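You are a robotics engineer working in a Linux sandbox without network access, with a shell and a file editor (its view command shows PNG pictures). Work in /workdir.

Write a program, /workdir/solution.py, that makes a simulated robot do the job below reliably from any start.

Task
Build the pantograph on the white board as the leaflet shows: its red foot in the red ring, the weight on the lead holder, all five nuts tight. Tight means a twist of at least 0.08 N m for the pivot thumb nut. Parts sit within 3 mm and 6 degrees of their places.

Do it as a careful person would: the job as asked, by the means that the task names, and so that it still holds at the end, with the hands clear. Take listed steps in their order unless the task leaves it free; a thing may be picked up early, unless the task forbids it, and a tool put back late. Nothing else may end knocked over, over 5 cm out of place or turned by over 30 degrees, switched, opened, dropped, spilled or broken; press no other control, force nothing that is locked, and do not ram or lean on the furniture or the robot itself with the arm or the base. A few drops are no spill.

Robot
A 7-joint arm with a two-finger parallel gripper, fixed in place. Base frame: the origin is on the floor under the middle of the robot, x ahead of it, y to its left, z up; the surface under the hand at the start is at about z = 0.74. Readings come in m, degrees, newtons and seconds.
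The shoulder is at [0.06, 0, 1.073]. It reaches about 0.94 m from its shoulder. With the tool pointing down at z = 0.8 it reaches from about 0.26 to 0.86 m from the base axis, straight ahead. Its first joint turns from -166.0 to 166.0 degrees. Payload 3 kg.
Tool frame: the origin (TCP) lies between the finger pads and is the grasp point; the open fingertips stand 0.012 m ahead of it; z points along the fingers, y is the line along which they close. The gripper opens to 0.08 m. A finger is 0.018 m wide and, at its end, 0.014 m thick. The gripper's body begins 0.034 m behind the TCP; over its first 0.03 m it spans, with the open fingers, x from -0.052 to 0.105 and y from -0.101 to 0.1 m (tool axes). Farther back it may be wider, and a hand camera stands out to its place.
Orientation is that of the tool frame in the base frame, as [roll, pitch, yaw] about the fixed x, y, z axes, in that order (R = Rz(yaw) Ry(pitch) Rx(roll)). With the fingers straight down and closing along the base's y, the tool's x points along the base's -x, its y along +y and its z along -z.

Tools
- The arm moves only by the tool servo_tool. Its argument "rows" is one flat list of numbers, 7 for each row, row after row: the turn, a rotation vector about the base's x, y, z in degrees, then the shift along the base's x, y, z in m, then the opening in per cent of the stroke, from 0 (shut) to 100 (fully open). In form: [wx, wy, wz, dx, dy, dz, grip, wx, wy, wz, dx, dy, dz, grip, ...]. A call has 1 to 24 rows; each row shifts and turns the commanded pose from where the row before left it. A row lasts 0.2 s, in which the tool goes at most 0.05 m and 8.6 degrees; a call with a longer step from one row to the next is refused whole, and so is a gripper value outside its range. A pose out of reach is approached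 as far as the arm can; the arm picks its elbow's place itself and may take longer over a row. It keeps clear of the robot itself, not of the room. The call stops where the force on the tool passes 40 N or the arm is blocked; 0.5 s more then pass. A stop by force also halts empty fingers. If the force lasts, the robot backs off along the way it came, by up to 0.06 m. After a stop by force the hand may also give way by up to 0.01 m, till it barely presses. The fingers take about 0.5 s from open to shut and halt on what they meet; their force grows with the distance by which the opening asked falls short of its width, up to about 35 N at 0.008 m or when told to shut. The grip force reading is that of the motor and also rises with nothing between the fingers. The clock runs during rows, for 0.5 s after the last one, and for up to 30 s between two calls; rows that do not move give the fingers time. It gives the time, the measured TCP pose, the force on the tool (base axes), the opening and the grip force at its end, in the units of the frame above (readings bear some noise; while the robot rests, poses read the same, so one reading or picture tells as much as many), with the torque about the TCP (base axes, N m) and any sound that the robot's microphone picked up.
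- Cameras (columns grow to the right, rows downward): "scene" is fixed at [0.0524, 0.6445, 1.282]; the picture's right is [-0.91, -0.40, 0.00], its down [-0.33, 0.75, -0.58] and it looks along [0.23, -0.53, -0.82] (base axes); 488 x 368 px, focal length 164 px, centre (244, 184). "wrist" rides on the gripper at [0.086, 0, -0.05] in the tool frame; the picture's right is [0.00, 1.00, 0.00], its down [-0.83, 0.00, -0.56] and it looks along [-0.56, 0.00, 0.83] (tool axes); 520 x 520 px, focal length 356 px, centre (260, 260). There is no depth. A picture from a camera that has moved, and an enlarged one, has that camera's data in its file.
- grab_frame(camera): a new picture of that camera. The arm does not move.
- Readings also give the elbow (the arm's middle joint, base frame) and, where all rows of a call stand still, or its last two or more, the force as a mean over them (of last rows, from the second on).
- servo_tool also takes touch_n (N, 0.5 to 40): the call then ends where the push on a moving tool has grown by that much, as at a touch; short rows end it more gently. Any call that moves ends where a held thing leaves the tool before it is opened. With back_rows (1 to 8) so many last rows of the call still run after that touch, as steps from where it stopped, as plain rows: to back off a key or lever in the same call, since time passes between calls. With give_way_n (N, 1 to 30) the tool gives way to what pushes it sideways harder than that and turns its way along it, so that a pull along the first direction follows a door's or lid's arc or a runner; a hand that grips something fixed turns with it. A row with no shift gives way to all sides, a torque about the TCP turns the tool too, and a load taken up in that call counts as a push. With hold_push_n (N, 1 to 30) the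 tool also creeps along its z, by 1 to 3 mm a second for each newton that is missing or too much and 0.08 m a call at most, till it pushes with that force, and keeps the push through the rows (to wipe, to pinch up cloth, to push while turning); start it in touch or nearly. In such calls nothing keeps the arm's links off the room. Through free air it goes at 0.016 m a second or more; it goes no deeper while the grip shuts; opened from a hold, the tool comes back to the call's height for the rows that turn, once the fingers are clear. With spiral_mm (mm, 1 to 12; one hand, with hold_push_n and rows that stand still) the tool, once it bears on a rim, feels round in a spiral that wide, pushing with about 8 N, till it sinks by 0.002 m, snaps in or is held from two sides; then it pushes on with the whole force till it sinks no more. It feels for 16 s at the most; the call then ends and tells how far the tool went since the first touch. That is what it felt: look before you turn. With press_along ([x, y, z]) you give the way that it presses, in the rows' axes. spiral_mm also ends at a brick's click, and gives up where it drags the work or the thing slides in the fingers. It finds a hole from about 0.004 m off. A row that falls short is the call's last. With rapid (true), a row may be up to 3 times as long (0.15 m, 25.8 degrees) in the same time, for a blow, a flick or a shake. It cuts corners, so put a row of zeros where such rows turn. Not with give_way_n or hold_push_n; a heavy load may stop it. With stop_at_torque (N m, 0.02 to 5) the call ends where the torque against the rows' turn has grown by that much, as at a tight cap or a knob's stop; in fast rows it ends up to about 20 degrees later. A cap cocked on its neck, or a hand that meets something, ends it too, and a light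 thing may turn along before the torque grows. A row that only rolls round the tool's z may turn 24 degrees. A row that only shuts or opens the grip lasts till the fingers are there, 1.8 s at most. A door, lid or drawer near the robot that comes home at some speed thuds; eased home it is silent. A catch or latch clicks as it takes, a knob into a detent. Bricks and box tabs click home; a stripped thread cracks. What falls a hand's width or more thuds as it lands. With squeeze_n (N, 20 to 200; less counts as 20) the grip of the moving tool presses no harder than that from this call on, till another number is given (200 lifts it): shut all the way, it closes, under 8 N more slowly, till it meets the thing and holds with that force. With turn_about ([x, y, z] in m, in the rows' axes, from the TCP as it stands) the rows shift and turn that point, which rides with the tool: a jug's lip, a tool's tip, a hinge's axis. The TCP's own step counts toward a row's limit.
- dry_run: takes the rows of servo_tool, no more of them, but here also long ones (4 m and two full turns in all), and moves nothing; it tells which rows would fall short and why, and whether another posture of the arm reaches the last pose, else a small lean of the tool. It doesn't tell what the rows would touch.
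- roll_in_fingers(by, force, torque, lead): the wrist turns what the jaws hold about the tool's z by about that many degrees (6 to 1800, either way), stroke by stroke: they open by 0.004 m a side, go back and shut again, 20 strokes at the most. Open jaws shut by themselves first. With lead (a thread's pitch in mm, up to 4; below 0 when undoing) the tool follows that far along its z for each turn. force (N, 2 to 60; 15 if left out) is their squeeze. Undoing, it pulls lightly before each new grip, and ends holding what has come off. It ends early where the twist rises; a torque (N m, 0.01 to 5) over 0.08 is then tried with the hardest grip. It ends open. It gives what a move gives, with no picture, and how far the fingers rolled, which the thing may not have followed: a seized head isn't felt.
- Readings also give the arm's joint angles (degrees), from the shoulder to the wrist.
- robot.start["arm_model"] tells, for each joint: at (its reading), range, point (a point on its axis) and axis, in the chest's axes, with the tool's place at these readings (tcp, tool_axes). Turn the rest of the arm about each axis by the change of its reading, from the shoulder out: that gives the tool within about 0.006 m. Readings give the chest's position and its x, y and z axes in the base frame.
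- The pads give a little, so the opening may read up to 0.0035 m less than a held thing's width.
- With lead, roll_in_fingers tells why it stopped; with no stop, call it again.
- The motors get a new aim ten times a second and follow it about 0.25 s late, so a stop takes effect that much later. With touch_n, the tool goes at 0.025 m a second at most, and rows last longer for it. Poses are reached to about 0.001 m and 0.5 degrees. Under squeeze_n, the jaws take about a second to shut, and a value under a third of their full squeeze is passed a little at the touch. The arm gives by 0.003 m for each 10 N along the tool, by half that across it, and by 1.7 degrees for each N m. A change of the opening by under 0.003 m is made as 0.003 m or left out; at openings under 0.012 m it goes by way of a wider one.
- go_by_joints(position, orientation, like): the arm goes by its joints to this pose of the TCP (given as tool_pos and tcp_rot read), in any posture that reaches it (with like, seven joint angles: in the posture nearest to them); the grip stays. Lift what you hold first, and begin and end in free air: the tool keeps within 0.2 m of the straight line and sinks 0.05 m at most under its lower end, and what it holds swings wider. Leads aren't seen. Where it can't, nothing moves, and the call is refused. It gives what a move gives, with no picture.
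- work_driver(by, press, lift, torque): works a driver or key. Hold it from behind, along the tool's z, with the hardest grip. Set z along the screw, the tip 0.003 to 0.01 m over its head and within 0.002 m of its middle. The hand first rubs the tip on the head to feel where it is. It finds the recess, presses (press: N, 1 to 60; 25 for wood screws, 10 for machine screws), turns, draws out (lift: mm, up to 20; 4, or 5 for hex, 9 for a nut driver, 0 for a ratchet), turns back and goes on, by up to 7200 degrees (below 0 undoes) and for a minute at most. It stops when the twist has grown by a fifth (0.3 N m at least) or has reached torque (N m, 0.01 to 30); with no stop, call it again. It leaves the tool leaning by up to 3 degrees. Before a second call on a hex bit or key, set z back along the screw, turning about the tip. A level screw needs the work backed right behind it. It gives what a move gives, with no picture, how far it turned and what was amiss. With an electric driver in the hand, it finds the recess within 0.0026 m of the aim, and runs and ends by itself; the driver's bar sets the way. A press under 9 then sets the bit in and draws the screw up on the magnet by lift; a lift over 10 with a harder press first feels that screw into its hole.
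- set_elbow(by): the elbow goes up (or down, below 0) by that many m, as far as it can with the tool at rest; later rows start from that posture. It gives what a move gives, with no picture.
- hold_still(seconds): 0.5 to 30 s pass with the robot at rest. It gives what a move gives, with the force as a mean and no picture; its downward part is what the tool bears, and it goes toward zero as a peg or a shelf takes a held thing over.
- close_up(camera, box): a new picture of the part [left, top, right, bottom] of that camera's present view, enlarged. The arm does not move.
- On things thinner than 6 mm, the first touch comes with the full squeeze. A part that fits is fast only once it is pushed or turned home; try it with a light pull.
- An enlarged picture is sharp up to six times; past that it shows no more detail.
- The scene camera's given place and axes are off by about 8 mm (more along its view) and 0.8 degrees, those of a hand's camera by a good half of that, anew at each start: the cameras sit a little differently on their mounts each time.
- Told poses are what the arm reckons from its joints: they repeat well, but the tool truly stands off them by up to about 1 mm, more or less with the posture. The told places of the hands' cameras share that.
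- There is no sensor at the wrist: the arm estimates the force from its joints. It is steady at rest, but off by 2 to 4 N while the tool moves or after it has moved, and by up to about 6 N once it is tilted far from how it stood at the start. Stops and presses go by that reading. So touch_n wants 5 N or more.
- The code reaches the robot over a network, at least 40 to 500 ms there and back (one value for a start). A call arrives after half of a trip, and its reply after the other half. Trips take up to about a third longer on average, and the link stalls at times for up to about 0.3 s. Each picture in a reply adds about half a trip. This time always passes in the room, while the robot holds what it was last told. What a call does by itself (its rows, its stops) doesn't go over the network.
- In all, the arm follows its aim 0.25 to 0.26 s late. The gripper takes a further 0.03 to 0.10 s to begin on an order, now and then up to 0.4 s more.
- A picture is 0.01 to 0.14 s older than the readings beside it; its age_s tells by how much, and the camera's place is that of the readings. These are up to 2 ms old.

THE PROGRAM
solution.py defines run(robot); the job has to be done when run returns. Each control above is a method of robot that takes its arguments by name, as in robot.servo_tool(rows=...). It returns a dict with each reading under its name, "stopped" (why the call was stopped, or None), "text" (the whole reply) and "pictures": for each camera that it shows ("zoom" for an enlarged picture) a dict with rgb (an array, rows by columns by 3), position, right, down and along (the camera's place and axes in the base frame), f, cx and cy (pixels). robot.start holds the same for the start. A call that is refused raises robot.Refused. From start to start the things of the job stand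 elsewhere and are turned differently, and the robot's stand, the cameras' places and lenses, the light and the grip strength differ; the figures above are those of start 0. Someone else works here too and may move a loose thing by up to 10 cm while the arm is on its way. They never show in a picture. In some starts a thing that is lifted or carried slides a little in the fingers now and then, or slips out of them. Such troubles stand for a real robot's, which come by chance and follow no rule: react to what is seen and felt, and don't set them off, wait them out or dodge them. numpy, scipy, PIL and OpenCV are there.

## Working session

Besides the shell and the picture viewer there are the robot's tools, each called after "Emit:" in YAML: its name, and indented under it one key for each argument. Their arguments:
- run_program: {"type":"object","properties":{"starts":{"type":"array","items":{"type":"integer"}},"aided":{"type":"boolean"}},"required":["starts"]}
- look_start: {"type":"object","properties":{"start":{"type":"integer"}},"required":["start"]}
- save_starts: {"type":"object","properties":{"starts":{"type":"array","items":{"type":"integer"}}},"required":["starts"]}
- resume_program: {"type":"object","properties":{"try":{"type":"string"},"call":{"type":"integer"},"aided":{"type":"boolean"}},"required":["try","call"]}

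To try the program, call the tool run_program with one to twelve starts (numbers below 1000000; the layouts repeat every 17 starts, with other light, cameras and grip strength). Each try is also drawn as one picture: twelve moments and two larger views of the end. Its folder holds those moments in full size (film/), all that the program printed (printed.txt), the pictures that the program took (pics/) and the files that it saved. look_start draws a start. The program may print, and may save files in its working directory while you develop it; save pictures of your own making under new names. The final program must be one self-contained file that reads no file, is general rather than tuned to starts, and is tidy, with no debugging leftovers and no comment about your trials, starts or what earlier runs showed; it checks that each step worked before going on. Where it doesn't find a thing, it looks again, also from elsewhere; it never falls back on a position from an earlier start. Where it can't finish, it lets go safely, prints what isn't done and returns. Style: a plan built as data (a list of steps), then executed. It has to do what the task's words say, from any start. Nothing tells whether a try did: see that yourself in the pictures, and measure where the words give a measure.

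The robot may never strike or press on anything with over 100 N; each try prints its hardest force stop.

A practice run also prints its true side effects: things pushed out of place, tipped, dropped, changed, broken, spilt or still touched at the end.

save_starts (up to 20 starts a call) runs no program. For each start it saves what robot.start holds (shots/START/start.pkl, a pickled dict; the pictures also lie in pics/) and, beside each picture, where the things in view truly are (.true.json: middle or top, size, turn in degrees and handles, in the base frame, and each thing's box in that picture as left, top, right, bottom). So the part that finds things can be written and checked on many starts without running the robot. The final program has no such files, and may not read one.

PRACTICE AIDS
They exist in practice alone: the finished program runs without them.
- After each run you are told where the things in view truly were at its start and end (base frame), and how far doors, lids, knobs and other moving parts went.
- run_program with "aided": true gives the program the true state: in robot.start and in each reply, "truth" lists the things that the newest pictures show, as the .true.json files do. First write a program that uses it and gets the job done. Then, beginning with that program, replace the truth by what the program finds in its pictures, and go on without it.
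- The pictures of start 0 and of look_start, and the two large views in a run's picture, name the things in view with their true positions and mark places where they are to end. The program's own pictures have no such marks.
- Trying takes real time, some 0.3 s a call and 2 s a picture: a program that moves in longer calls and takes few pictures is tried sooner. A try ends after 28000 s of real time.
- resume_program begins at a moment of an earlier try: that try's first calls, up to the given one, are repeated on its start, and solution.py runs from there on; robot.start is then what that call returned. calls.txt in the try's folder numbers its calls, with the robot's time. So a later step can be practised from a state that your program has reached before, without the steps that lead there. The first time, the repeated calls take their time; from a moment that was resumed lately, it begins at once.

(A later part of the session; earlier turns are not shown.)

```bash
cd /workdir && cat dev/src/g_bench.py dev/src/h_plan.py
```

```text
# ---------------------------------------------------------------------------------------------
# What lies where, and how much room it leaves
# ---------------------------------------------------------------------------------------------

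STOCK = {LONG_DARK: 1, LONG_PALE: 1, SHORT_DARK: 1, SHORT_PALE: 1, HOLDER: 1, WEIGHT: 1, WASHER: 4, NUT: 5}
JUST_HANDLED, GOOD_FIT = 3.0, 0.62
LEAST_SCORE = {"pale": 0.6, "dark": 0.6, "blue": 0.3, "grey": 0.7, "black": 0.7, "brass": 0.5}

# How a bar may lie: its rolls and pitches, the range along the line of sight, and the doubt about its roll.
BAR_POSTURES = [((0,), (-4, 0, 4), 22, 1), ((-20, 0, 20), range(-21, 22, 3), 40, 10),
                ((-76, -62, -42, 42, 62, 76, 90), range(-12, 13, 3), 40, 10)]

# What is fixed to the kit's tray and board: middle, half size and top.
STAND = np.array([-315.0, 110.0])
PEGS = [np.array([-385.0, y]) for y in (-105, -45, 15, 75)]
PEG_SHOULDER = -2.0
FIXTURES = [((-250, -95), (20, 5), -2), ((250, -80), (20, 5), 11), ((250, 75), (20, 5), 11),
            ((315, -25), (20, 5), 2), ((315, -95), (20, 5), 2), ((-201, 0), (6, 18), 0), ((201, 0), (6, 18), 0),
            (STAND, (12, 12), 23), (POST, (9, 9), 8), (POST, (2.5, 2.5), 20), (RING, (8, 8), 4),
            *[(peg, (3, 3), 3) for peg in PEGS]]
WRIST_BOXES = [((-27, -101, -100), (27, 101, -34)), ((-52, -22, -100), (0, 22, -46)),
               ((0, -25, -100), (98, 25, -48)), ((0, -25, -100), (113, 25, -58)), ((-55, -55, -260), (55, 55, -100))]


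def hand_boxes(opening):
    half = opening / 2
    fingers = [((-wide, half + inner, top), (wide, half + outer, tip)) for inner, outer, wide, top, tip in FINGER_BOXES]
    others = [((low[0], -high[1], low[2]), (high[0], -low[1], high[2])) for low, high in fingers]
    return np.array(fingers + others + WRIST_BOXES, float)


def corners_of(boxes):
    picks = np.array([[i, j, k] for i in (0, 1) for j in (0, 1) for k in (0, 1)], bool)
    return np.where(picks, boxes[:, None, 1], boxes[:, None, 0])


def fixed_points():
    points = [box_points((x - a, y - b, TRAY_Z), (x + a, y + b, top), 4.0) for (x, y), (a, b), top in FIXTURES]
    for (a, b), z in ((BOARD_HALF, 0.0), (TRAY_HALF, TRAY_Z)):
        points += [np.linspace((s * a, -b, z), (s * a, b, z), 60) for s in (-1, 1)]
        points += [np.linspace((-a, s * b, z), (a, s * b, z), 150) for s in (-1, 1)]
    return np.concatenate(points)


def room_around(points):
    """Distance to the wall and to the space behind the tray, which is left to the leaflet and whatever lies there."""
    x, y, z = np.moveaxis(points, -1, 0)
    leaflet = np.max([0.9 * (176 + 0.5 * (z - TABLE_Z) - y), z - 260, x - 290, -380 - x], 0)
    return np.min([leaflet, np.maximum(174 - y, z - 25), x - WALL_X], 0)


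def room(frame, boxes, obstacles):
    """For each box that rides on the frame, its distance to the floor or the nearest obstacle."""
    corners = apply(frame, corners_of(boxes))
    free = np.minimum(corners[..., 2] - floor_at(corners), room_around(corners)).min(1)
    local = apply(inverse(frame), obstacles)
    local = local[((local > boxes[:, 0].min(0) - 30) & (local < boxes[:, 1].max(0) + 30)).all(1)]
    outside = np.maximum(np.maximum(boxes[:, None, 0] - local, local - boxes[:, None, 1]), 0)
    return np.minimum(free, np.sqrt((outside ** 2).sum(-1).min(1, initial=900.0)))


@dataclass(eq=False)
class Part:
    shape: Shape
    place: np.ndarray
    score: float = 1.0
    fitted: bool = False

    @property
    def middle(self):
        return apply(self.place, self.shape.middle)

    @property
    def tilt(self):
        return angle_between(self.place[:3, 2], UP)

    def covers(self, point, margin):
        """Whether the point lies over or under the part."""
        outline = apply(self.place, self.shape.hull())
        return np.linalg.norm(outline[:, :2] - point[:2], axis=1).min() < margin


def strays(shape, place, goal):
    """How far the part's two ends lie from where the goal has them, along the goal's axes."""
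    ends = np.outer((0, 2), shape.middle)
    local = apply(inverse(goal) @ place, ends)
    if shape is SHORT_DARK:
        local[:, :2] = local[np.argsort(local[:, 0]), :2]
    return local - ends


def resting_height(shape, xy, margin=4):
    """Height of a round part's underside where it stands upright."""
    on_peg = np.min([np.linalg.norm(xy - peg, axis=-1) for peg in PEGS], 0) < margin
    return np.where(on_peg & (shape is WASHER), PEG_SHOULDER, floor_at(xy))


def sinking(shape, place):
    """The cost of a pose that reaches under the floor."""
    outside = apply(place, shape.hull())
    return float(np.clip(0.1 * ((floor_at(outside) - outside[:, 2]).max() - 1.5), 0, 0.25))


def marks_seen(views, shape, place, tone):
    return sum(colour_at(views, apply(place, ring(x, radius, z)), colour, tone)
               for x, radius, z, colour in shape.marks) / max(len(shape.marks), 1)


def fit_bar(views, shape, middle, yaw, tone, stages=3):
    """The pose of a bar that lies about there, and its agreement with the views: level, aslant or on its side."""
    fits = []
    for rolls, pitches, along, free in BAR_POSTURES[:stages]:
        doubt = [8, 8, 8, free, 3, 3]
        guesses = [posed(shape, middle, turn([0, 0, yaw]) @ turn([0, pitch, 0]) @ turn([roll, 0, 0]))
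                   for roll in rolls for pitch in pitches]
        first = locate(views, shape, guesses, 5, along, doubt, step=2.0, tries=2 + len(rolls))[0]
        for flip in ((0, 0, 0), (0, 0, 180), (180, 0, 0), (0, 180, 0)):
            place = moved(first, np.array(shape.middle), np.r_[0, 0, 0, flip])
            if place[2, 2] < (0 if shape is SHORT_DARK else -0.7):
                continue
            offsets = np.outer(np.arange(-60.0, 60.1), place[:3, 0])
            scores = sum(edge_scores(view, shape, place, offsets, 1.0) for view in views)
            for _, _, index in peaks(scores[None] + 1.0, 0.0, 4, 2):
                there = refine(views, shape, shifted(place, offsets[index]), doubt, (2.5, 1.6, 1.0, 0.6, 0.4))
                score = agreement(views, shape, there)
                merit = score + 0.5 * marks_seen(views, shape, there, tone) - 0.004 * free - sinking(shape, there)
                fits.append((merit, score, there))
        _, score, place = max(fits, key=lambda fit: fit[0])
        if score > GOOD_FIT:
            break
    return place, score


def lying_holders(view, middle, tone):
    """Poses of the holder lying along whatever is blue about there, either way round."""
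    grid = plane_grid(middle, (70, 70), floor_at(middle) + HOLDER.width / 2, 1.0)
    blue = grid[(likeness(sample(view.log, view.project(grid)), "blue", tone) > 0.3) & view.sees(grid)]
    if len(blue) < 100:
        return []
    centre = np.median(blue, axis=0)
    along = np.linalg.eigh(np.cov(blue.T))[1][:, -1]
    axes = [turn(swing * UP) @ unit(side * along + slope * UP)
            for side in (-1, 1) for swing in (-6, 0, 6) for slope in (-0.3, -0.15, 0, 0.15, 0.3)]
    return [pose(centre - shift * axis, upright(axis)) for axis in axes for shift in (26, 38)]


def fit_round(views, shape, guess, tone):
    """The pose of a round part that lies about there, any way up, and its agreement with the views."""
    middle, fits = apply(guess, shape.middle), []

    def pointing(axes):
        return [posed(shape, middle, upright(axis)) for axis in axes]

    slanting = pointing(axis for axis in all_directions(150) if shape in (NUT, HOLDER) or axis[2] > -0.1)
    lying = lying_holders(views[0], middle, tone) if shape is HOLDER else []
    for guesses, along, free in ((pointing([UP]), 16, 5), (pointing([-UP] * (shape is NUT)), 16, 5),
                                 (lying, 20, 10), (slanting, 36, 20)):
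        if guesses and (len(guesses) == 1 or max(fit for fit, _ in fits) < 0.75):
            place, fit = locate(views, shape, guesses, 8, along, [5, 5, 5, free, free, 1], tries=6)
            fits.append((fit - sinking(shape, place) - 0.06 * (free > 10), place))
    fit, place = max(fits, key=lambda entry: entry[0])
    middle, axis = apply(place, shape.middle), place[:3, 2]
    if shape in (WASHER, WEIGHT) and axis[2] < 0:
        axis = -axis
    if abs(axis[2]) > np.cos(np.radians(12)) and shape is not HOLDER:
        axis = np.sign(axis[2]) * UP
    place = posed(shape, middle, upright(axis))
    rest = resting_height(shape, middle[:2])
    if axis[2] == 1 and abs(place[2, 3] - rest) < 3:
        place = refine(views, shape, flat_pose(middle, rest), [2, 2, 0.01, 0.01, 0.01, 0.01])
    return place, fit


class Bench:
    """The parts as last seen."""

    def __init__(self):
        self.parts, self.dismissed, self.tone, self.fixed = [], [], None, fixed_points()

    def loose(self, shape):
        return [part for part in self.parts if part.shape is shape and not part.fitted]

    def likeliest(self, shape):
        def merit(part):
            return part.score - sum(other.shape is shape and np.linalg.norm(other.middle - part.middle) < 15
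                                    for other in self.dismissed)

        return max(self.loose(shape), key=merit, default=None)

    def dismiss(self, part):
        self.parts = [other for other in self.parts if other is not part]
        self.dismissed.append(part)

    def is_double(self, part):
        """Whether what was taken for a loose part is one that has been fitted."""
        return any(p.fitted and np.linalg.norm(p.middle - part.middle) < 6 for p in self.parts if p.shape is part.shape)

    def confirm(self, part):
        """Drops what was taken for another part in the same place."""
        self.parts = [other for other in self.parts if other is part or other.fitted or other.shape.slabs
                      or part.shape.slabs or np.linalg.norm((other.middle - part.middle)[:2]) > 11]

    def obstacles(self, without=None):
        return np.concatenate([self.fixed] + [apply(p.place, p.shape.hull()) for p in self.parts if p is not without])

    def in_front_of(self, part):
        """The shapes and poses of the parts that may hide some of this one."""
        return [(p.shape, p.place) for p in self.parts if p is not part and (p.fitted or p.shape.slabs or p.shape is HOLDER)
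                and np.linalg.norm(p.middle - part.middle) < 250]

    def explained(self, views, shape, score, middle, yaw):
        """Whether something known accounts for what was spotted there."""
        if shape.slabs:
            return any(p.shape.slabs and p.shape.colour == shape.colour
                       and sum(p.covers(middle + s * towards(yaw), 5) for s in (-45, -15, 15, 45)) > 2 for p in self.parts)
        known = [(p.shape, p.place) for p in self.parts
                 if not p.shape.slabs and (p.fitted or p.shape is shape or p.score > score + 0.3)]
        known += [(SLEEVE, p.place @ pose((2 * PITCH, 0, -19))) for p in self.parts if p.shape is LONG_DARK]
        eye = max((view.eye for view in views), key=lambda eye: unit(eye - middle)[2])
        return room_around(middle) < -5 or any(
            other.hides(apply(inverse(place), eye), apply(inverse(place), [middle + 0.1 * (middle - eye)]), -1.0)[0]
            for other, place in known + [(POST_SEAT, flat_pose(POST, 0))])

    def note_bar(self, views, shape):
        """Notes the bar where it fits the views best. It is taken to lie aslant only if it fits nowhere level."""
        spots = [(middle - BAR_THICK / 2 * UP, yaw) for score, middle, yaw in spot_bar(views, shape, self.tone)
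                 if score > LEAST_SCORE[shape.colour] and not self.explained(views, shape, score, middle, yaw)]
        best = Part(shape, None, 0.45)
        for stages in (1, len(BAR_POSTURES)):
            for middle, yaw in spots[:3]:
                if best.score < GOOD_FIT:
                    best = max(best, Part(shape, *fit_bar(views, shape, middle, yaw, self.tone, stages)),
                               key=lambda part: part.score)
        if best.place is not None:
            self.parts = [p for p in self.parts if p.shape is not shape] + [best]

    def take_stock(self, views, shapes=tuple(STOCK)):
        """Forgets the loose parts of these shapes that the views should show, and notes those that they do."""
        self.parts = [p for p in self.parts if p.fitted or p.shape not in shapes
                      or not any(view.sees(apply(p.place, p.shape.hull(20.0)), 12).all() for view in views)]
        shapes = [s for s in shapes if sum(p.fitted and p.shape is s for p in self.parts) < STOCK[s]]
        for shape in (s for s in shapes if s.slabs):
            self.note_bar(views, shape)
        spotted = [(*spot, shape) for shape in shapes if not shape.slabs for spot in spot_round(views, shape, self.tone)]
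        if HOLDER in shapes:
            spotted.append((LEAST_SCORE["blue"], np.array([*STAND, TRAY_Z + HOLDER.top]), 0.0, HOLDER))
        for score, middle, yaw, shape in sorted(spotted, key=lambda spot: -spot[0]):
            if score >= LEAST_SCORE[shape.colour] and not self.explained(views, shape, score, middle, yaw):
                self.parts.append(Part(shape, flat_pose(middle, resting_height(shape, middle[:2])), score))


# ---------------------------------------------------------------------------------------------
# Choosing where the hand goes
# ---------------------------------------------------------------------------------------------

FLOOR_GAP = 1.3
LEANS = (0, 12, -12, 22, -20, 32, -27, 42, 50)
LEAN_RANGES = ((-38, 54), (-33, 50), (-28, 46), (-22, 42), (-12, 36))


def crowding(arm, tool, opening, obstacles):
    """The cost of a pose: endless where the hand cannot go, small where it has room."""
    if not arm.reaches(tool):
        return np.inf
    free = room(tool, hand_boxes(opening), obstacles)
    if free[:4].min() < 0.4 or free[4:].min() < 3:
        return np.inf
    lean = angle_between(tool[:3, 2], -UP)
    return (np.exp(-free[:4] / 2.5).sum() + np.exp(-free[4:] / 6).sum() + lean / 60
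            + (abs(arm.wrist_turn(tool) - 45) / 150) ** 4)


def above_floor(tool, opening):
    """The pose, lifted if the fingertips would not clear the floor."""
    tips = apply(tool, corners_of(hand_boxes(opening)[:4])).reshape(-1, 3)
    return raised(tool, max(0.0, FLOOR_GAP - (tips[:, 2] - floor_at(tips)).min()))


def grasps(part, leans):
    """Poses and openings with which the hand could take the part."""
    shape, axis = part.shape, part.place[:3, 2]
    if shape.slabs:
        holds = [(side * part.place[:3, 1], apply(part.place, (PITCH / 2 + side * offset, 0, BAR_THICK / 2)), cost)
                 for side in (-1, 1) for offset, cost in ((18, 0), (12, 0.2), (24, 0.3), (0, 0.6), (36, 0.8))]
    else:
        level = unit(np.cross(axis, UP)) if 1 < part.tilt < 179 else unit(np.cross(axis, (1, 0, 0)))
        closings = [turn(angle * axis) @ level for angle in range(0, 360, 15)]
        holds = [(closing, part.middle, 3 * abs(closing[2])) for closing in closings if abs(closing[2]) < 0.3]
    for closing, point, cost in holds:
        down = -axis if shape.slabs else unit(closing[2] * closing - UP)
        for lean in leans:
            along = turn(lean * closing) @ down
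            axes = np.array([np.cross(closing, along), closing, along]).T
            overreach = max(0.0, FINGERTIP * np.sin(np.radians(lean)) - 9 * np.cos(np.radians(lean)))
            tool = pose(point + shape.grip * UP - overreach * unit(along * [1, 1, 0]), axes)
            for spare, tight in ((13, 0), (7, 0.4)):
                lifted = above_floor(tool, shape.width + spare)
                x, _, z = apply(inverse(lifted), point)
                if abs(x) < 8 and z < 11.6:
                    yield lifted, shape.width + spare, cost + tight + 0.15 * (lifted[2, 3] - tool[2, 3])


def squeezes(bar):
    """Poses and openings with which the hand could swing a fitted bar, the farther from its pivot the better."""
    for share in (0.75, 0.65, 0.3):
        point = apply(bar.place, (2 * share * bar.shape.middle[0], 0, BAR_THICK / 2 + bar.shape.grip))
        for swing in (0, 180):
            for lean in LEANS[:5]:
                tool = pose(point, hand_rotation(bearing(bar.place[:3, 0]) + swing, lean))
                yield above_floor(tool, 42), 42, 3 * (1 - share)


def placings(shape, goal, hold):
    """Tool poses that put the held part at the goal, turned any way that its shape allows."""
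    if shape.slabs:
        turns = [np.eye(4)] + [flat_pose((PITCH, 0), 0, 180)] * (shape is SHORT_DARK)
    elif angle_between(hold[:3, 2], -UP) > shape.most_lean:
        turns = []
    else:
        turns = [flat_pose((0, 0), 0, angle) for angle in range(0, 360, 15)]
    return [(goal @ change @ inverse(hold), 0.0) for change in turns]


def set_downs(shape, spot, hold, heading):
    """Tool poses that put the held part down on the spot, and the cost of the tilt that each leaves it with."""
    level = np.degrees(np.arctan2(hold[0, 2], -hold[2, 2]))
    for lean in {float(np.clip(level, low, high)) for low, high in LEAN_RANGES}:
        for swing in (0, 45, -45, 90, -90, 135, 180, 225):
            tool = pose(rotation=hand_rotation(heading + swing, lean))
            place = tool @ hold
            offset = np.array([*spot, float(floor_at(spot)) + 0.3]) - apply(place, shape.middle) * [1, 1, 0]
            tool = shifted(tool, offset - apply(place, shape.hull())[:, 2].min() * UP)
            tilt = angle_between(place[:3, 2], UP)
            yield above_floor(tool, shape.width + 10), min(tilt, 20) / 6 + tilt / 25 + 3 * (tilt > 45) + max(0, tilt - 92) / 2


def best_of(arm, options, opening, obstacles):
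    """The cost and the pose of the best among pairs of a pose and its own cost."""
    best = (np.inf, None)
    for tool, cost in sorted(options, key=lambda option: option[1]):
        if cost >= best[0]:
            break
        best = min(best, (cost + crowding(arm, tool, opening, obstacles), tool), key=lambda option: option[0])
    return best


def choose_grasp(arm, part, options, endings, obstacles):
    """The grasp that does best, together with one of the endings that it allows if there are any, or None."""
    takes = [(cost + crowding(arm, tool, opening, obstacles), tool, opening) for tool, opening, cost in options]
    best, chosen = np.inf, None
    for cost, tool, opening in sorted(takes, key=lambda take: take[0]):
        if cost >= best - 0.3:
            break
        if endings:
            cost += best_of(arm, endings(inverse(tool) @ part.place), part.shape.width + 8, obstacles)[0]
        if cost < best:
            best, chosen = cost, (tool, opening)
    return chosen


def free_spot(arm, near, obstacles):
    """A place on the tray with room all round, in easy reach."""
    spots = np.concatenate([plane_grid((x, 0), (90, 130), TRAY_Z, 10).reshape(-1, 3) for x in (-315, 315)])
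    raised_points = obstacles[obstacles[:, 2] > TRAY_Z + 1]

    def merit(spot):
        free = np.linalg.norm(raised_points[:, :2] - spot[:2], axis=1).min()
        far = np.linalg.norm(apply(arm.kit, spot)[:2] - SHOULDER[:2])
        return min(free, 70) - 0.03 * np.linalg.norm(spot - near) - 0.4 * max(0, far - 640, 420 - far)

    return max(spots, key=merit)[:2]


def centred(shape, hold):
    """The hold once the pads have centred the part; a round part's y axis is laid along their line."""
    across = np.array([0.0, np.sign(hold[1, 1]) if shape.slabs else 1.0, 0.0])
    axis = unit(hold[:3, 2] * [1, 0, 1])
    rotation = np.array([np.cross(across, axis), across, axis]).T
    point = apply(inverse(hold), (0, 0, 0)) * [1, 0, 0] if shape.slabs else np.array(shape.middle, float)
    return squared(shape, pose(apply(hold, point) * [1, 0, 1] - rotation @ point, rotation))


def squared(shape, hold):
    """The hold, with a flat round part that is all but square to the fingers taken as just so."""
    if shape in DISCS and angle_between(hold[:3, 2], -UP) < 3:
        return pose(hold[:3, 3], hand_rotation(0))
    return hold
```

```bash
cd /workdir && sed -n 1,290p dev/src/i_work.py
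```

```text
# ---------------------------------------------------------------------------------------------
# Moving, looking at parts and taking them
# ---------------------------------------------------------------------------------------------

TRAY_ENDS = [(-320, 70), (-320, -90), (320, -90), (320, 70)]
FULL_SQUEEZE, LIGHT_SQUEEZE = 200, 25
WHOLE_KIT = [(-400, -130), (-400, 90), (-150, 50), (-150, -110), (150, -110), (150, 50), (400, 90), (400, -130)]


class Handler:
    """Handles one loose part at a time."""

    def __init__(self, robot):
        self.arm, self.bench = Arm(robot), Bench()
        self.held, self.hold, self.taken_from, self.taken_with = None, None, None, None
        self.pads_aside = 0.0

    # -- Moving ---------------------------------------------------------------------------------

    def clearance(self, tool, obstacles):
        free = room(tool, hand_boxes(self.arm.opening), obstacles).min()
        return min(free, room(tool @ self.hold, self.held.shape.boxes(), obstacles).min()) if self.held else free

    def check_hold(self, stopped=None):
        """Raises if the fingers have lost their part, which is then looked for under them."""
        if self.held and (abs(self.arm.width - self.held.shape.width) > 4.5 or "left" in (stopped or "")):
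            part, self.held = self.held, None
            part.place = self.arm.tool @ self.hold
            part.place = raised(part.place, floor_at(part.middle) + part.shape.top / 2 - part.middle[2])
            part.score = JUST_HANDLED
            raise Trouble(f"the {part.shape.name} is not in the fingers")

    def go(self, *targets, **options):
        """A move that has to arrive, with whatever is held."""
        stopped = self.arm.move(*targets, **options)
        self.check_hold(stopped)
        shift, twist = gap(self.arm.tool, targets[-1])
        if stopped or np.linalg.norm(shift) > 5 or np.linalg.norm(twist) > 3:
            raise Trouble(f"the hand did not get there: {stopped or 'out of reach'}")

    def rise(self, height, step=10.0):
        self.check_hold(self.arm.move(raised(self.arm.aim, height), step=step))

    def lower(self, tool, touch):
        """Goes down to the pose till it touches. Returns how far above the pose it ends."""
        stopped = self.arm.move(tool, step=3.0, touch_n=touch)
        self.check_hold(stopped)
        return self.arm.tool[2, 3] - tool[2, 3] if stopped else 0.0

    def travel(self, goal):
        """Goes up, across and down, no higher than it takes to clear everything."""
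        start, obstacles = self.arm.aim, self.bench.obstacles(self.held)
        for lift in (0, 10, 20, 35, 55, 80, 120, 180, 260):
            level = min(start[2, 3], goal[2, 3]) + lift
            first, last = (raised(tool, max(0.0, level - tool[2, 3])) for tool in (start, goal))
            straight = self.arm.between(first, last, 15.0, 4.0)
            bulges = np.sin(np.pi * np.arange(1, len(straight) + 1) / len(straight))
            for inward in (0, 60, 130, -60):
                way = [shifted(tool, -inward * bulge * towards(self.arm.outward(tool[:3, 3])))
                       for tool, bulge in zip(straight, bulges)]
                if all(self.arm.reaches(tool, 12) and self.clearance(tool, obstacles) > 10 for tool in [first] + way):
                    if first[2, 3] > start[2, 3] + 1:
                        self.go(first, step=25.0)
                    self.go(*way[::-2][::-1])
                    if last[2, 3] > goal[2, 3] + 1:
                        self.go(goal, step=15.0)
                    return
        raise Trouble("there is no free way for the hand")

    def look(self, point, distance, leans, avoid=(), border=None):
        """A picture of the point from the first viewpoint with room, turned well away from the headings to avoid."""
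        arm, obstacles = self.arm, self.bench.obstacles()
        if arm.swivel > 80:
            self.travel(pose((0, -60, 300), hand_rotation(arm.outward((0, -60)))))
            arm.untwist()
        headings = [arm.outward(point) + swing for swing in (0, 45, -45, 90, -85, 135, 180)]
        headings = [h for h in headings if all(abs(wrap(h - other)) > 50 for other in avoid)]
        headings.sort(key=lambda h: abs(arm.wrist_turn(pose(point, hand_rotation(h))) - arm.wrist_turn(arm.aim)))
        for farther in (0, 40, 90):
            for lean in leans:
                for heading in headings:
                    tool = arm.looking(point, distance + farther, heading, lean)
                    if arm.reaches(tool) and self.clearance(tool, obstacles) > 15:
                        self.travel(tool)
                        arm.lift_elbow()
                        return arm.photo() if border is None else arm.photo(point, border)
        raise Trouble("there is no viewpoint within reach")

    def standing_off(self, tool, offset, obstacles):
        """The pose shifted along its own axes, or as near to that as there is room and reach."""
        for share in (1.0, 0.5, 0.0):
            for lift in range(0, 61, 6):
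                goal = raised(tool @ pose(np.multiply(offset, (share, share, 1))), lift)
                if self.arm.reaches(goal) and self.clearance(goal, obstacles) > 10:
                    return goal
        return raised(tool, 45)

    def home_in(self, tool):
        """Goes to the pose, and once more if the arm misses it by more than it usually does."""
        for _ in range(3):
            self.go(tool, step=12.0)
            shift, twist = gap(self.arm.tool, tool)
            if np.linalg.norm(shift[:2]) < 0.7 and abs(twist[2]) < 0.35:
                break

    def get_clear(self):
        """Rises clear of everything; empty fingers open first."""
        if not self.held and self.arm.width < 60:
            self.arm.grip(max(self.arm.width + 6, 20.0))
        if self.arm.tool[2, 3] < 100:
            self.rise(110 - self.arm.tool[2, 3])

    # -- Finding --------------------------------------------------------------------------------

    def survey(self, centres):
        self.arm.grip(80.0)
        views = [self.look(np.array([*centre, TRAY_Z]), 330, (28, 18, 8, -4)) for centre in centres]
        if self.bench.tone is None:
            self.bench.tone = tray_tone(views)
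        self.bench.take_stock(views)
        print("stock", [(p.shape.name, round(p.score, 1), *p.middle[:2].round().astype(int).tolist()) for p in self.bench.parts if not p.fitted], file=_log)  #DBG

    def find(self, shape):
        """A loose part of this shape, measured from close by. Looks ever farther round where none is at hand."""
        last = self.bench.likeliest(shape)
        nearby = [last.middle[:2] + [0, y] for y in (-40, 40)] if last else TRAY_ENDS
        for centres in (None, nearby, WHOLE_KIT, TRAY_ENDS):
            if centres:
                self.survey(centres)
            for _ in range(len(self.bench.loose(shape)) + 1):
                part = self.bench.likeliest(shape)
                part = part and self.inspect(part)
                if part:
                    return part
        raise Trouble(f"no {shape.name} was found")

    def inspect(self, part):
        """Looks at the part from two sides. Returns it as it lies now, or None."""
        shape, bench = part.shape, self.bench
        self.arm.grip(80.0)
        size = np.ptp(shape.hull(), axis=0).max()
        above = self.look(part.middle, 170 + 0.5 * size, (30, 20, 10, 0, -10))
        bench.parts.remove(part)
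        bench.take_stock([above], [s for s in STOCK if s is shape or not s.slabs])
        near = [p for p in bench.loose(shape) if np.linalg.norm((p.middle - part.middle)[:2]) < 130]
        if near:
            part = min(near, key=lambda p: np.linalg.norm(p.middle - part.middle))
        else:
            bench.parts.append(part)
        yaw = bearing(part.place[:3, 0])
        avoid = [yaw, yaw + 180] if shape.slabs else [heading_of(above.tool)]
        views = [above, self.look(part.middle, 140 + 0.4 * size, (0, 12, -10, 24), avoid, 0.5 * size + 25)]
        for view in views:
            view.blockers = bench.in_front_of(part)
        if shape.slabs:
            part.place, fit = fit_bar(views, shape, part.middle, yaw, bench.tone)
        else:
            part.place, fit = fit_round(views, shape, part.place, bench.tone)
        report("inspect", part, fit, views)  #DBG
        if fit < (0.5 if near else 0.6) or bench.is_double(part):
            bench.dismiss(part)
            return None
        bench.confirm(part)
        return part

    # -- Taking and letting go ------------------------------------------------------------------

    def reach_for(self, part, grasp, opening):
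        """Looks at the part once more, and lowers the open fingers round it."""
        arm, shape = self.arm, part.shape
        hold = inverse(grasp) @ part.place
        arm.grip(opening)
        self.travel(self.standing_off(grasp, (-50, 0, -70), self.bench.obstacles()))
        arm.lift_elbow()
        view = arm.photo(apply(part.place, shape.hull(20.0)), 8)
        view.blockers = self.bench.in_front_of(part)
        place, fit = locate_near([view], shape, part.place, (4, 4, 0), [2, 2, 0.3, 0.2, 0.2, 1])
        report("before grasp", Part(shape, place), fit, [view], part.place)  #DBG
        if fit < 0.45:
            raise Trouble(f"the {shape.name} is no longer where it was")
        part.place = place
        grasp = above_floor(place @ inverse(hold) @ pose((0, -self.pads_aside, 0)), opening)
        self.travel(raised(grasp, 40 if shape is HOLDER else 25))
        self.home_in(raised(grasp, 14))
        if self.lower(grasp, 8) > 1.5:
            raise Trouble(f"the fingers met something beside the {shape.name}")

    def take(self, part, grasp, opening):
        self.reach_for(part, grasp, opening)
        self.arm.grip(0.0, squeeze_n=FULL_SQUEEZE)
        self.held, self.taken_from, self.taken_with = part, part.place, self.arm.tool
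        self.hold = centred(part.shape, inverse(self.arm.tool) @ part.place)
        self.check_hold()
        self.rise(45 if part.shape is HOLDER else 18, 6.0)
        self.look_in_hand()
        if not part.shape.slabs:
            self.pads_aside = float(np.clip(apply(self.hold, part.shape.middle)[1], -1, 1))

    def look_in_hand(self):
        """Measures how the part sits in the fingers. Returns by how many degrees it has turned there."""
        shape, before = self.held.shape, self.hold
        view = self.arm.photo(apply(self.arm.tool @ before, shape.hull(20.0)), 10)
        place, fit = locate_in_hand(view, shape, before)
        report("in hand", Part(shape, place), fit, [view], view.tool @ before)  #DBG
        if fit < 0.5:
            raise BadHold(f"the {shape.name} is not seen in the fingers")
        self.hold = squared(shape, inverse(view.tool) @ place)
        return angle_between(before[:3, 2], self.hold[:3, 2])

    def let_go(self):
        part, self.held = self.held, None
        part.place, part.score = self.arm.tool @ self.hold, JUST_HANDLED
        self.arm.grip(part.shape.width + 8)
        self.rise(45)

    def put_down(self, tool):
        self.travel(raised(tool, 45 if self.held.shape is HOLDER else 18))
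        self.lower(tool, 6)
        self.let_go()

    def put_back(self):
        """Puts down what is held: a small part on a free spot, any other where it was taken."""
        if not self.held:
            return
        shape, obstacles = self.held.shape, self.bench.obstacles(self.held)
        if shape in DISCS:
            spot = free_spot(self.arm, self.arm.tool[:3, 3], obstacles)
            options = set_downs(shape, spot, self.hold, self.arm.outward(spot))
        else:
            options = [(above_floor(raised(self.taken_from @ inverse(self.hold), 0.5), shape.width + 8), 0.0)]
        tool = best_of(self.arm, options, shape.width + 8, obstacles)[1]
        self.put_down(self.taken_with if tool is None else tool)

    def put_down_here(self):
        if self.held:
            self.lower(raised(self.arm.aim, TABLE_Z - self.arm.aim[2, 3]), 6)
            self.let_go()

    def restage(self, part):
        """Moves a round part to a free spot within easy reach, and turns it as near to upright as the hand can."""
        arm, obstacles = self.arm, self.bench.obstacles(part)
        spot = free_spot(arm, part.middle, obstacles)

        def endings(hold):
            return set_downs(part.shape, spot, hold, arm.outward(spot))

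        grasp = choose_grasp(arm, part, grasps(part, LEANS), endings, obstacles)
        if grasp is None:
            self.bench.dismissed.append(part)
            raise Trouble(f"the hand has no room to take the {part.shape.name}")
        self.take(part, *grasp)
        tool = best_of(arm, endings(self.hold), part.shape.width + 8, obstacles)[1]
        if tool is None:
            raise BadHold(f"the hand has no room to put the {part.shape.name} down")
        self.put_down(tool)


# ---------------------------------------------------------------------------------------------
# Fitting parts and checking the work
# ---------------------------------------------------------------------------------------------

THREAD_PITCH, TIGHT = 1.0, 0.12
STROKE_FROM, STROKE_TO = 190.0, -85.0


class Builder(Handler):
    """Fits the parts and keeps track of the steps that are done."""

    def __init__(self, robot):
        super().__init__(robot)
        self.placed, self.misses = {}, 0

    def fetch(self, step):
        """Returns a part for the step: held so that it can be fitted, or else found on its seat."""
        goal = raised(step.goal(), step.drop)
        for _ in range(6):
            part = self.find(step.shape)
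            if step.shape is not NUT and step.carries(part):
                return part
            leans = LEANS if step.shape is not NUT else (0,) * (part.tilt < 5)
            grasp = choose_grasp(self.arm, part, grasps(part, leans), lambda hold: placings(step.shape, goal, hold),
                                 self.bench.obstacles(part))
            if grasp:
                (self.reach_for if step.carries(part) else self.take)(part, *grasp)
                return part
            if step.shape.slabs or step.carries(part):
                break
            self.restage(part)
        raise Trouble(f"the {step.shape.name} cannot be taken as it lies")
```

```bash
cd /workdir && sed -n 291,529p dev/src/i_work.py; cat dev/src/j_run.py
```

```text
    def seat_viewpoints(self, step, tool):
        """Two poses near this one from which the step's seats show past the fingers and the held part."""
        obstacles = self.bench.obstacles(self.held)
        if not step.shape.slabs:
            return [self.standing_off(tool, (x, 0, z - step.travel), obstacles) for x, z in ((-50, -45), (0, -22))]

        def merit(there):
            view = self.arm.foresee(there)
            view.blockers = [(step.shape, there @ self.hold)]
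            places = [flat_pose(xy, 0) for xy in step.sites]
            shares = [len(visible_edges(view, step.seat, place)[0])
                      / len(step.seat.edges(apply(inverse(place), view.eye))[0]) for place in places]
            return min(shares) + np.mean(shares) - np.linalg.norm(gap(tool, there)[0]) / 300

        return [max((self.standing_off(tool, (x, side * y, -45), obstacles) for x in (0, -30, 30) for y in (32, 46, 60)),
                    key=merit) for side in (1, -1)]

    def measure_seats(self, step, tool):
        """Where the step's seats truly are, seen from near the pose that the part goes on from."""
        views, found = [], []
        for viewpoint in self.seat_viewpoints(step, tool):
            self.travel(viewpoint)
            if not views:
                self.arm.lift_elbow()
            views.append(self.arm.photo([[*xy, step.seat.middle[2]] for xy in step.sites], 18))
            views[-1].blockers = [(step.shape, views[-1].tool @ self.hold)]
        for xy in step.sites:
            place, fit = locate_near(views, step.seat, flat_pose(xy, 0), (7, 7, 0), [4, 4, 0.4, 0.3, 0.3, 0.1])
            report("seat", Part(step.seat, place), fit, views, flat_pose(xy, 0))  #DBG
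            found.append(apply(place, step.seat.middle)[:2])
            if fit < 0.4:
                raise Disturbed(f"the {step.seat.name} is not seen in its place")
        if len(found) == 2 and abs(np.linalg.norm(found[1] - found[0]) - PITCH) > 3:
            raise Disturbed("the studs do not stand as far apart as the holes")
        return found

    def goal_for(self, step, seats):
        """The part's pose on these seats. The short pale bar is aimed so that the long dark one will span both studs."""
        if step.shape is not SHORT_PALE:
            return step.goal(seats)
        apex = next(apply(p.place, (2 * PITCH, 0, 0))[:2] for p in self.placed.values() if p.shape is LONG_PALE)
        spread = np.degrees(np.arccos(min(1.0, np.linalg.norm(apex - seats[0]) / 2 / PITCH)))
        return flat_pose(seats[0], step.height, bearing(apex - seats[0]) - spread)

    def put_on(self, step):
        """Lowers the held part onto its seats. Returns the pose that it is to end in."""
        shape, obstacles = step.shape, self.bench.obstacles(self.held)
        nominal = raised(step.goal(), step.enough / 2)
        options = placings(shape, nominal, self.hold)
        if shape is NUT:
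            options = [(tool, abs(self.arm.wrist_turn(tool) - 130) / 30) for tool, _ in options]
        tool = best_of(self.arm, options, shape.width + 8, obstacles)[1]
        if tool is None:
            raise BadHold(f"the hand has no room to fit the {shape.name}")
        turned = inverse(nominal) @ tool @ self.hold
        goal = self.goal_for(step, self.measure_seats(step, tool)) @ turned
        for _ in range(3):
            self.travel(raised(goal @ inverse(self.hold), step.travel + 12))
            if self.look_in_hand() < 3:
                break
        tool = shifted(goal @ inverse(self.hold), 1.2 * (self.misses > 1) * towards(137.5 * self.misses))
        if (angle_between(tool[:3, 2], -UP) > shape.most_lean + 0.5
                or room(raised(tool, step.enough / 2), hand_boxes(shape.width), obstacles).min() <= 0):
            raise BadHold(f"the {shape.name} has slid in the fingers")
        self.home_in(raised(tool, step.travel + 3))
        report_hover(self, goal)  #DBG
        short = step.drop + self.lower(raised(tool, step.drop), 6)
        print("lowered", round(short, 2), file=_log)  #DBG
        if short > step.enough or (shape.slabs and self.look_in_hand() > 1.5):
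            self.misses += 1
            self.rise(step.travel + 12, 5.0)
            self.look_in_hand()
            raise Trouble(f"the {shape.name} did not go onto the {step.seat.name}")
        return goal

    def measure_seated(self, part, goal):
        """How far off its goal's height the part's first end or its middle is; endless if it is not seen there."""
        shape = part.shape
        views = [self.arm.photo(apply(goal, shape.hull(20.0)), 10)]
        if shape.slabs or shape is HOLDER:
            self.arm.grip(80.0)
            avoid = [heading_of(views[0].tool)] * (shape is HOLDER)
            views.append(self.look(part.middle, 130 + np.ptp(shape.hull()[:, 0]) / 2.5, (30, 20, 10, 0)[len(avoid) * 3:],
                                   avoid, 0.5 * np.ptp(shape.hull(), axis=0).max() + 15))
        for view in views:
            view.blockers = self.bench.in_front_of(part)
        if shape.slabs:
            place, fit = locate_near(views, shape, goal, (3, 3, 3), [2, 2, 3, 0.5, 2, 1], (-1, 0, 1))
        else:
            place, fit = locate_near(views, shape, raised(goal, 2), (2.5, 2.5, 5), [1.2, 1.2, 4, 0.5, 0.5, 1])
        report("seated", Part(shape, place), fit, views, goal)  #DBG
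        if fit < 0.45:
            return np.inf
        part.place = place
        heights = strays(shape, place, goal)[:, 2]
        return max(abs(heights[0]), abs(heights.mean()))

    def start_thread(self):
        """Turns the held nut about its own axis while it bears lightly on the stud."""
        arm, part = self.arm, self.held
        start, nut = arm.aim, (arm.aim @ self.hold)[:3, 3]
        arm.follow([pose(nut - (0.6 + THREAD_PITCH * angle / 360) * UP, turn(-angle * UP)) @ pose(-nut) @ start
                    for angle in np.arange(0, arm.wrist_turn(start) - STROKE_TO, 7.5)], squeeze_n=LIGHT_SQUEEZE)
        self.check_hold()
        part.place, part.score, self.held = arm.tool @ self.hold, JUST_HANDLED, None

    def straddle(self, nut, home):
        """Opens, winds the wrist back and centres the fingers on the nut. Returns how far it stands over its home."""
        arm = self.arm
        arm.wind(STROKE_FROM, NUT.width + 11)
        height = self.measure_seated(nut, flat_pose(nut.middle, home))
        if height == np.inf:
            raise Disturbed("the nut is not seen on its stud")
        tool = pose([*nut.middle[:2], home + FINGERTIP + 3], hand_rotation(heading_of(arm.aim)))
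        if np.linalg.norm(gap(arm.tool, tool)[0]) > 0.5 or angle_between(arm.tool[:3, 2], -UP) > 0.6:
            self.home_in(tool)
        return height

    def turn_nut(self, to, step, torque, push=0.0):
        """Grips the nut and rolls the wrist on to this turn. Returns whether the nut resisted on the way."""
        arm = self.arm
        stopped = arm.wind(to, 0.0, push, step, squeeze_n=LIGHT_SQUEEZE, stop_at_torque=torque)
        if abs(arm.width - NUT.width) > 4.5 or "torque" not in (stopped or "torque"):
            arm.grip(arm.width + 4)
            self.rise(30)
            raise Disturbed("the fingers lost the nut")
        return bool(stopped)

    def feels_tight(self):
        """Turns the nut on slowly, and tells whether it bore the twist twice in a row.

        The twist is what opening the fingers takes off the wrist. They roll only a little way past the stop,
        as pads that slide over the nut's corners turn it back.
        """
        arm, twists = self.arm, [0.0]
        for _ in range(4):
            if not self.turn_nut(arm.wrist_turn(arm.aim) - 60, 3.0, TIGHT + 0.01):
                break
            arm.wind(arm.wrist_turn(arm.aim) - 4, 0.0, step=2.0)
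            loaded = arm.reply["ft_torque"][2]
            arm.grip(NUT.width + 11)
            twists.append(loaded - arm.reply["ft_torque"][2])
            print("twist", round(twists[-1], 2), "h", round(heading_of(arm.tool), 1), file=_log)  #DBG
            if min(twists[-2:]) > TIGHT:
                return True
            arm.wind(arm.wrist_turn(arm.aim) + 14, NUT.width + 11)
        return False

    def tighten(self, nut, home):
        """Runs the nut down its stud till it is felt to be tight. One that stays high up is taken off again."""
        arm, resisted = self.arm, False
        for stroke in range(24):
            height = self.straddle(nut, home)
            print("stroke", stroke, round(height, 2), file=_log)  #DBG
            firm = resisted and self.feels_tight()
            if firm and height < 2.4:
                report_tight(self, nut)  #DBG
                return self.rise(45)
            if firm or (stroke > 12 and height > 2.4):
                break
            resisted = self.turn_nut(STROKE_TO, 22.0, TIGHT + 0.04, 0.8) or height < 1.5
        for _ in range(3):
            arm.unscrew(THREAD_PITCH)
            if abs(arm.width - NUT.width) < 4.5:
                arm.opening = 0.0
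                self.held, self.hold = nut, pose((0, 0, arm.tool[2, 3] - home - 4.5), hand_rotation(0))
                self.rise(18, 6.0)
                self.look_in_hand()
                break
        raise Disturbed("the nut did not run down its thread")

    def fit(self, step):
        part = self.held or self.fetch(step)
        goal = self.put_on(step) if self.held else step.goal([part.middle[:2]])
        if step.shape is NUT:
            if self.held:
                self.start_thread()
            self.tighten(part, step.height)
        elif self.held:
            self.let_go()
            if self.measure_seated(part, goal) > 2.8:
                raise Trouble(f"the {part.shape.name} is not seated")
        part.fitted, self.placed[step], self.misses = True, part, 0

    # -- Checking -------------------------------------------------------------------------------

    def look_over(self):
        """Measures the fitted parts against the printed outline. Raises if one has left its place."""
        arm = self.arm
        arm.grip(80.0)
        whole = self.look(np.array([0.0, 0.0, 10.0]), 310, (30, 20, 10, 0), [0, 180])
        whole.blockers = [(part.shape, part.place) for part in self.placed.values()]
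        before = arm.kit
        if not follow_board(arm, whole):
            raise Trouble("the board's outline is not seen")
        print("registered", (inverse(before) @ arm.kit)[:3, 3].round(2), file=_log)  #DBG
        covered = any(part.shape.colour == "dark" for part in self.placed.values())
        for step, part in list(self.placed.items()):
            shape = part.shape
            if shape is WASHER and covered:
                continue
            view = whole if shape.slabs else arm.photo(apply(part.place, shape.hull(20.0)), 12)
            view.blockers = [(p.shape, p.place) for p in self.placed.values() if p is not part]
            expected = raised(part.place, step.height - part.place[2, 3])
            place, fit = locate_near([view], shape, expected, (6, 6, 0), [4, 4, 0.3, 0.2, 0.2, 3],
                                     np.arange(-3, 3.1, 0.5) if shape.slabs else (0,))
            report("review", Part(shape, place), fit, [view], step.goal())  #DBG
            if fit < 0.4:
                part.fitted, part.score = False, JUST_HANDLED
                del self.placed[step]
                raise Trouble(f"the {shape.name} is no longer in its place")
            part.place = place

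    def square_up(self, part, goal):
        """Closes the fingers on a fitted bar where it ought to lie, which swings it there."""
        there = Part(part.shape, goal)
        grasp = choose_grasp(self.arm, there, squeezes(there), None, self.bench.obstacles(part))
        if grasp is None:
            raise Trouble(f"the hand has no room to set the {part.shape.name} straight")
        self.reach_for(part, *grasp)
        for opening in [*np.linspace(grasp[1], part.shape.width + 0.5, 6)[1:], grasp[1]]:
            self.arm.grip(opening)
        self.rise(45)

    def review(self, slack):
        """Sees that all is in place, and swings the bars onto their outline where the play lets them lie beside it."""
        for _ in range(5):
            self.look_over()
            aside = {step: np.abs(strays(step.shape, part.place, step.goal())[:, 1]).max()
                     for step, part in self.placed.items() if step.shape.slabs}
            print("aside", np.round(list(aside.values()), 2), file=_log)  #DBG
            step = next((step for step in aside if aside[step] > slack), None)
            if step is None:
                return
            self.square_up(self.placed[step], step.goal())
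            slack = min(slack + 0.3, 2.6)
        raise Trouble("the bars do not come to lie on their outline")


# ---------------------------------------------------------------------------------------------
# The plan
# ---------------------------------------------------------------------------------------------

@dataclass(frozen=True, eq=False)
class Fit:
    """A step that puts one part in its place."""
    name: str
    shape: Shape
    seat: Shape           # what the part goes onto
    sites: tuple          # where its one or two seats stand
    height: float         # of its underside once it is home
    travel: float         # how far it slides down its seats
    enough: float         # how near to home the hand has to bring it
    drop: float = 0.3     # how far above home it is let go
    yaw: float = 0.0      # where a bar with one seat points

    def goal(self, seats=None):
        """The part's pose on seats that stand at these places."""
        seats = self.sites if seats is None else seats
        if len(seats) == 1:
            return flat_pose(seats[0], self.height, self.yaw)
        along = unit(seats[1] - seats[0])
        return flat_pose((seats[0] + seats[1] - PITCH * along) / 2, self.height, bearing(along))

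    def carries(self, part):
        """Whether the part is on this step's seats; a nut may be anywhere on its thread."""
        off = np.abs(strays(self.shape, part.place, self.goal()))
        aside = [2, 4] if self.shape.slabs and len(self.sites) == 1 else 8 if self.shape is NUT else 5
        return ((np.linalg.norm(off[:, :2], axis=1) < aside).all()
                and off[:, 2].max() < (self.enough if self.shape is NUT else 2.8))

    def is_done(self, builder):
        return self in builder.placed

    def carry_out(self, builder):
        builder.fit(self)


@dataclass(eq=False)
class Check:
    """A step that looks the work over and sets the bars straight."""
    name: str
    slack: float          # how far a bar's end may lie beside its place
    passed: bool = False

    def is_done(self, builder):
        return self.passed

    def carry_out(self, builder):
        builder.review(self.slack)
        self.passed = True


def make_plan():
    studs = {"left": LEFT, "top": APEX, "right": RIGHT, "red": RING}
    slant = bearing(APEX - POST)
    return [
        Fit("long pale bar on the post", LONG_PALE, POST_SEAT, (POST,), 8, 12, 8, yaw=slant),
        Fit("short pale bar with its red foot in the ring", SHORT_PALE, RING_SEAT, (RING,), 8, 4, 2.2, yaw=slant),
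        *[Fit(f"washer on the {name} stud", WASHER, BARE_STUD, (xy,), 15, 16, 12, 5.0) for name, xy in studs.items()],
        Fit("long dark bar on the top and right studs", LONG_DARK, WASHER_STUD, (APEX, RIGHT), 19, 12, 8),
        Fit("short dark bar on the left and red studs", SHORT_DARK, WASHER_STUD, (LEFT, RING), 19, 12, 8),
        Fit("nut tight on the post", NUT, POST_TIP, (POST,), 15, 5, 6.5),
        *[Fit(f"nut tight on the {name} stud", NUT, STUD_TIP, (xy,), 26, 5, 6.5) for name, xy in studs.items()],
        Check("bars straight on their outline", 1.3),
        Fit("lead holder in the sleeve", HOLDER, SLEEVE, (LEAD,), 0, 37, 12, 1.0),
        Fit("weight on the lead holder", WEIGHT, HOLDER_TOP, (LEAD,), 57.5, 22.5, 14, 1.0),
        Check("everything in its place", 2.2),
    ]


ATTEMPTS = 10


def execute(builder, plan):
    """Takes the first step that is not done, till none is left. After a trouble it first puts things in order."""
    failures, trouble = Counter(), None
    while step := next((step for step in plan if not step.is_done(builder)), None):
        if failures[step] == ATTEMPTS:
            raise Trouble(f"{ATTEMPTS} attempts failed")
        print("STEP", step.name, file=_log)  #DBG
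        try:
            if trouble:
                builder.get_clear()
                stuck = isinstance(trouble, Disturbed) or failures[step] % 4 == 3
                if stuck or isinstance(trouble, BadHold):
                    builder.put_back()
                if stuck and builder.placed:
                    builder.review(1.5)
            step.carry_out(builder)
            trouble = None
        except (Trouble, ValueError, builder.arm.robot.Refused) as error:
            import traceback; isinstance(error, ValueError) and traceback.print_exc()  #DBG
            print(f"{step.name}: {error}")
            print("TROUBLE", error, file=_log)  #DBG
            trouble = error
            failures[step] += 1


def run(robot):
    builder, plan = Builder(robot), make_plan()
    spy(robot, builder)  #DBG
    try:
        measure_board(builder.arm)
        builder.survey(TRAY_ENDS)
        execute(builder, plan)
    except (Trouble, robot.Refused) as trouble:
        print("Giving up:", trouble)
    finally:
        for step in plan:
            if not step.is_done(builder):
                print("Not done:", step.name)
                break  #DBG
        for action in (builder.put_back, builder.put_down_here, builder.get_clear):
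            with suppress(Trouble, robot.Refused):
                action()
```

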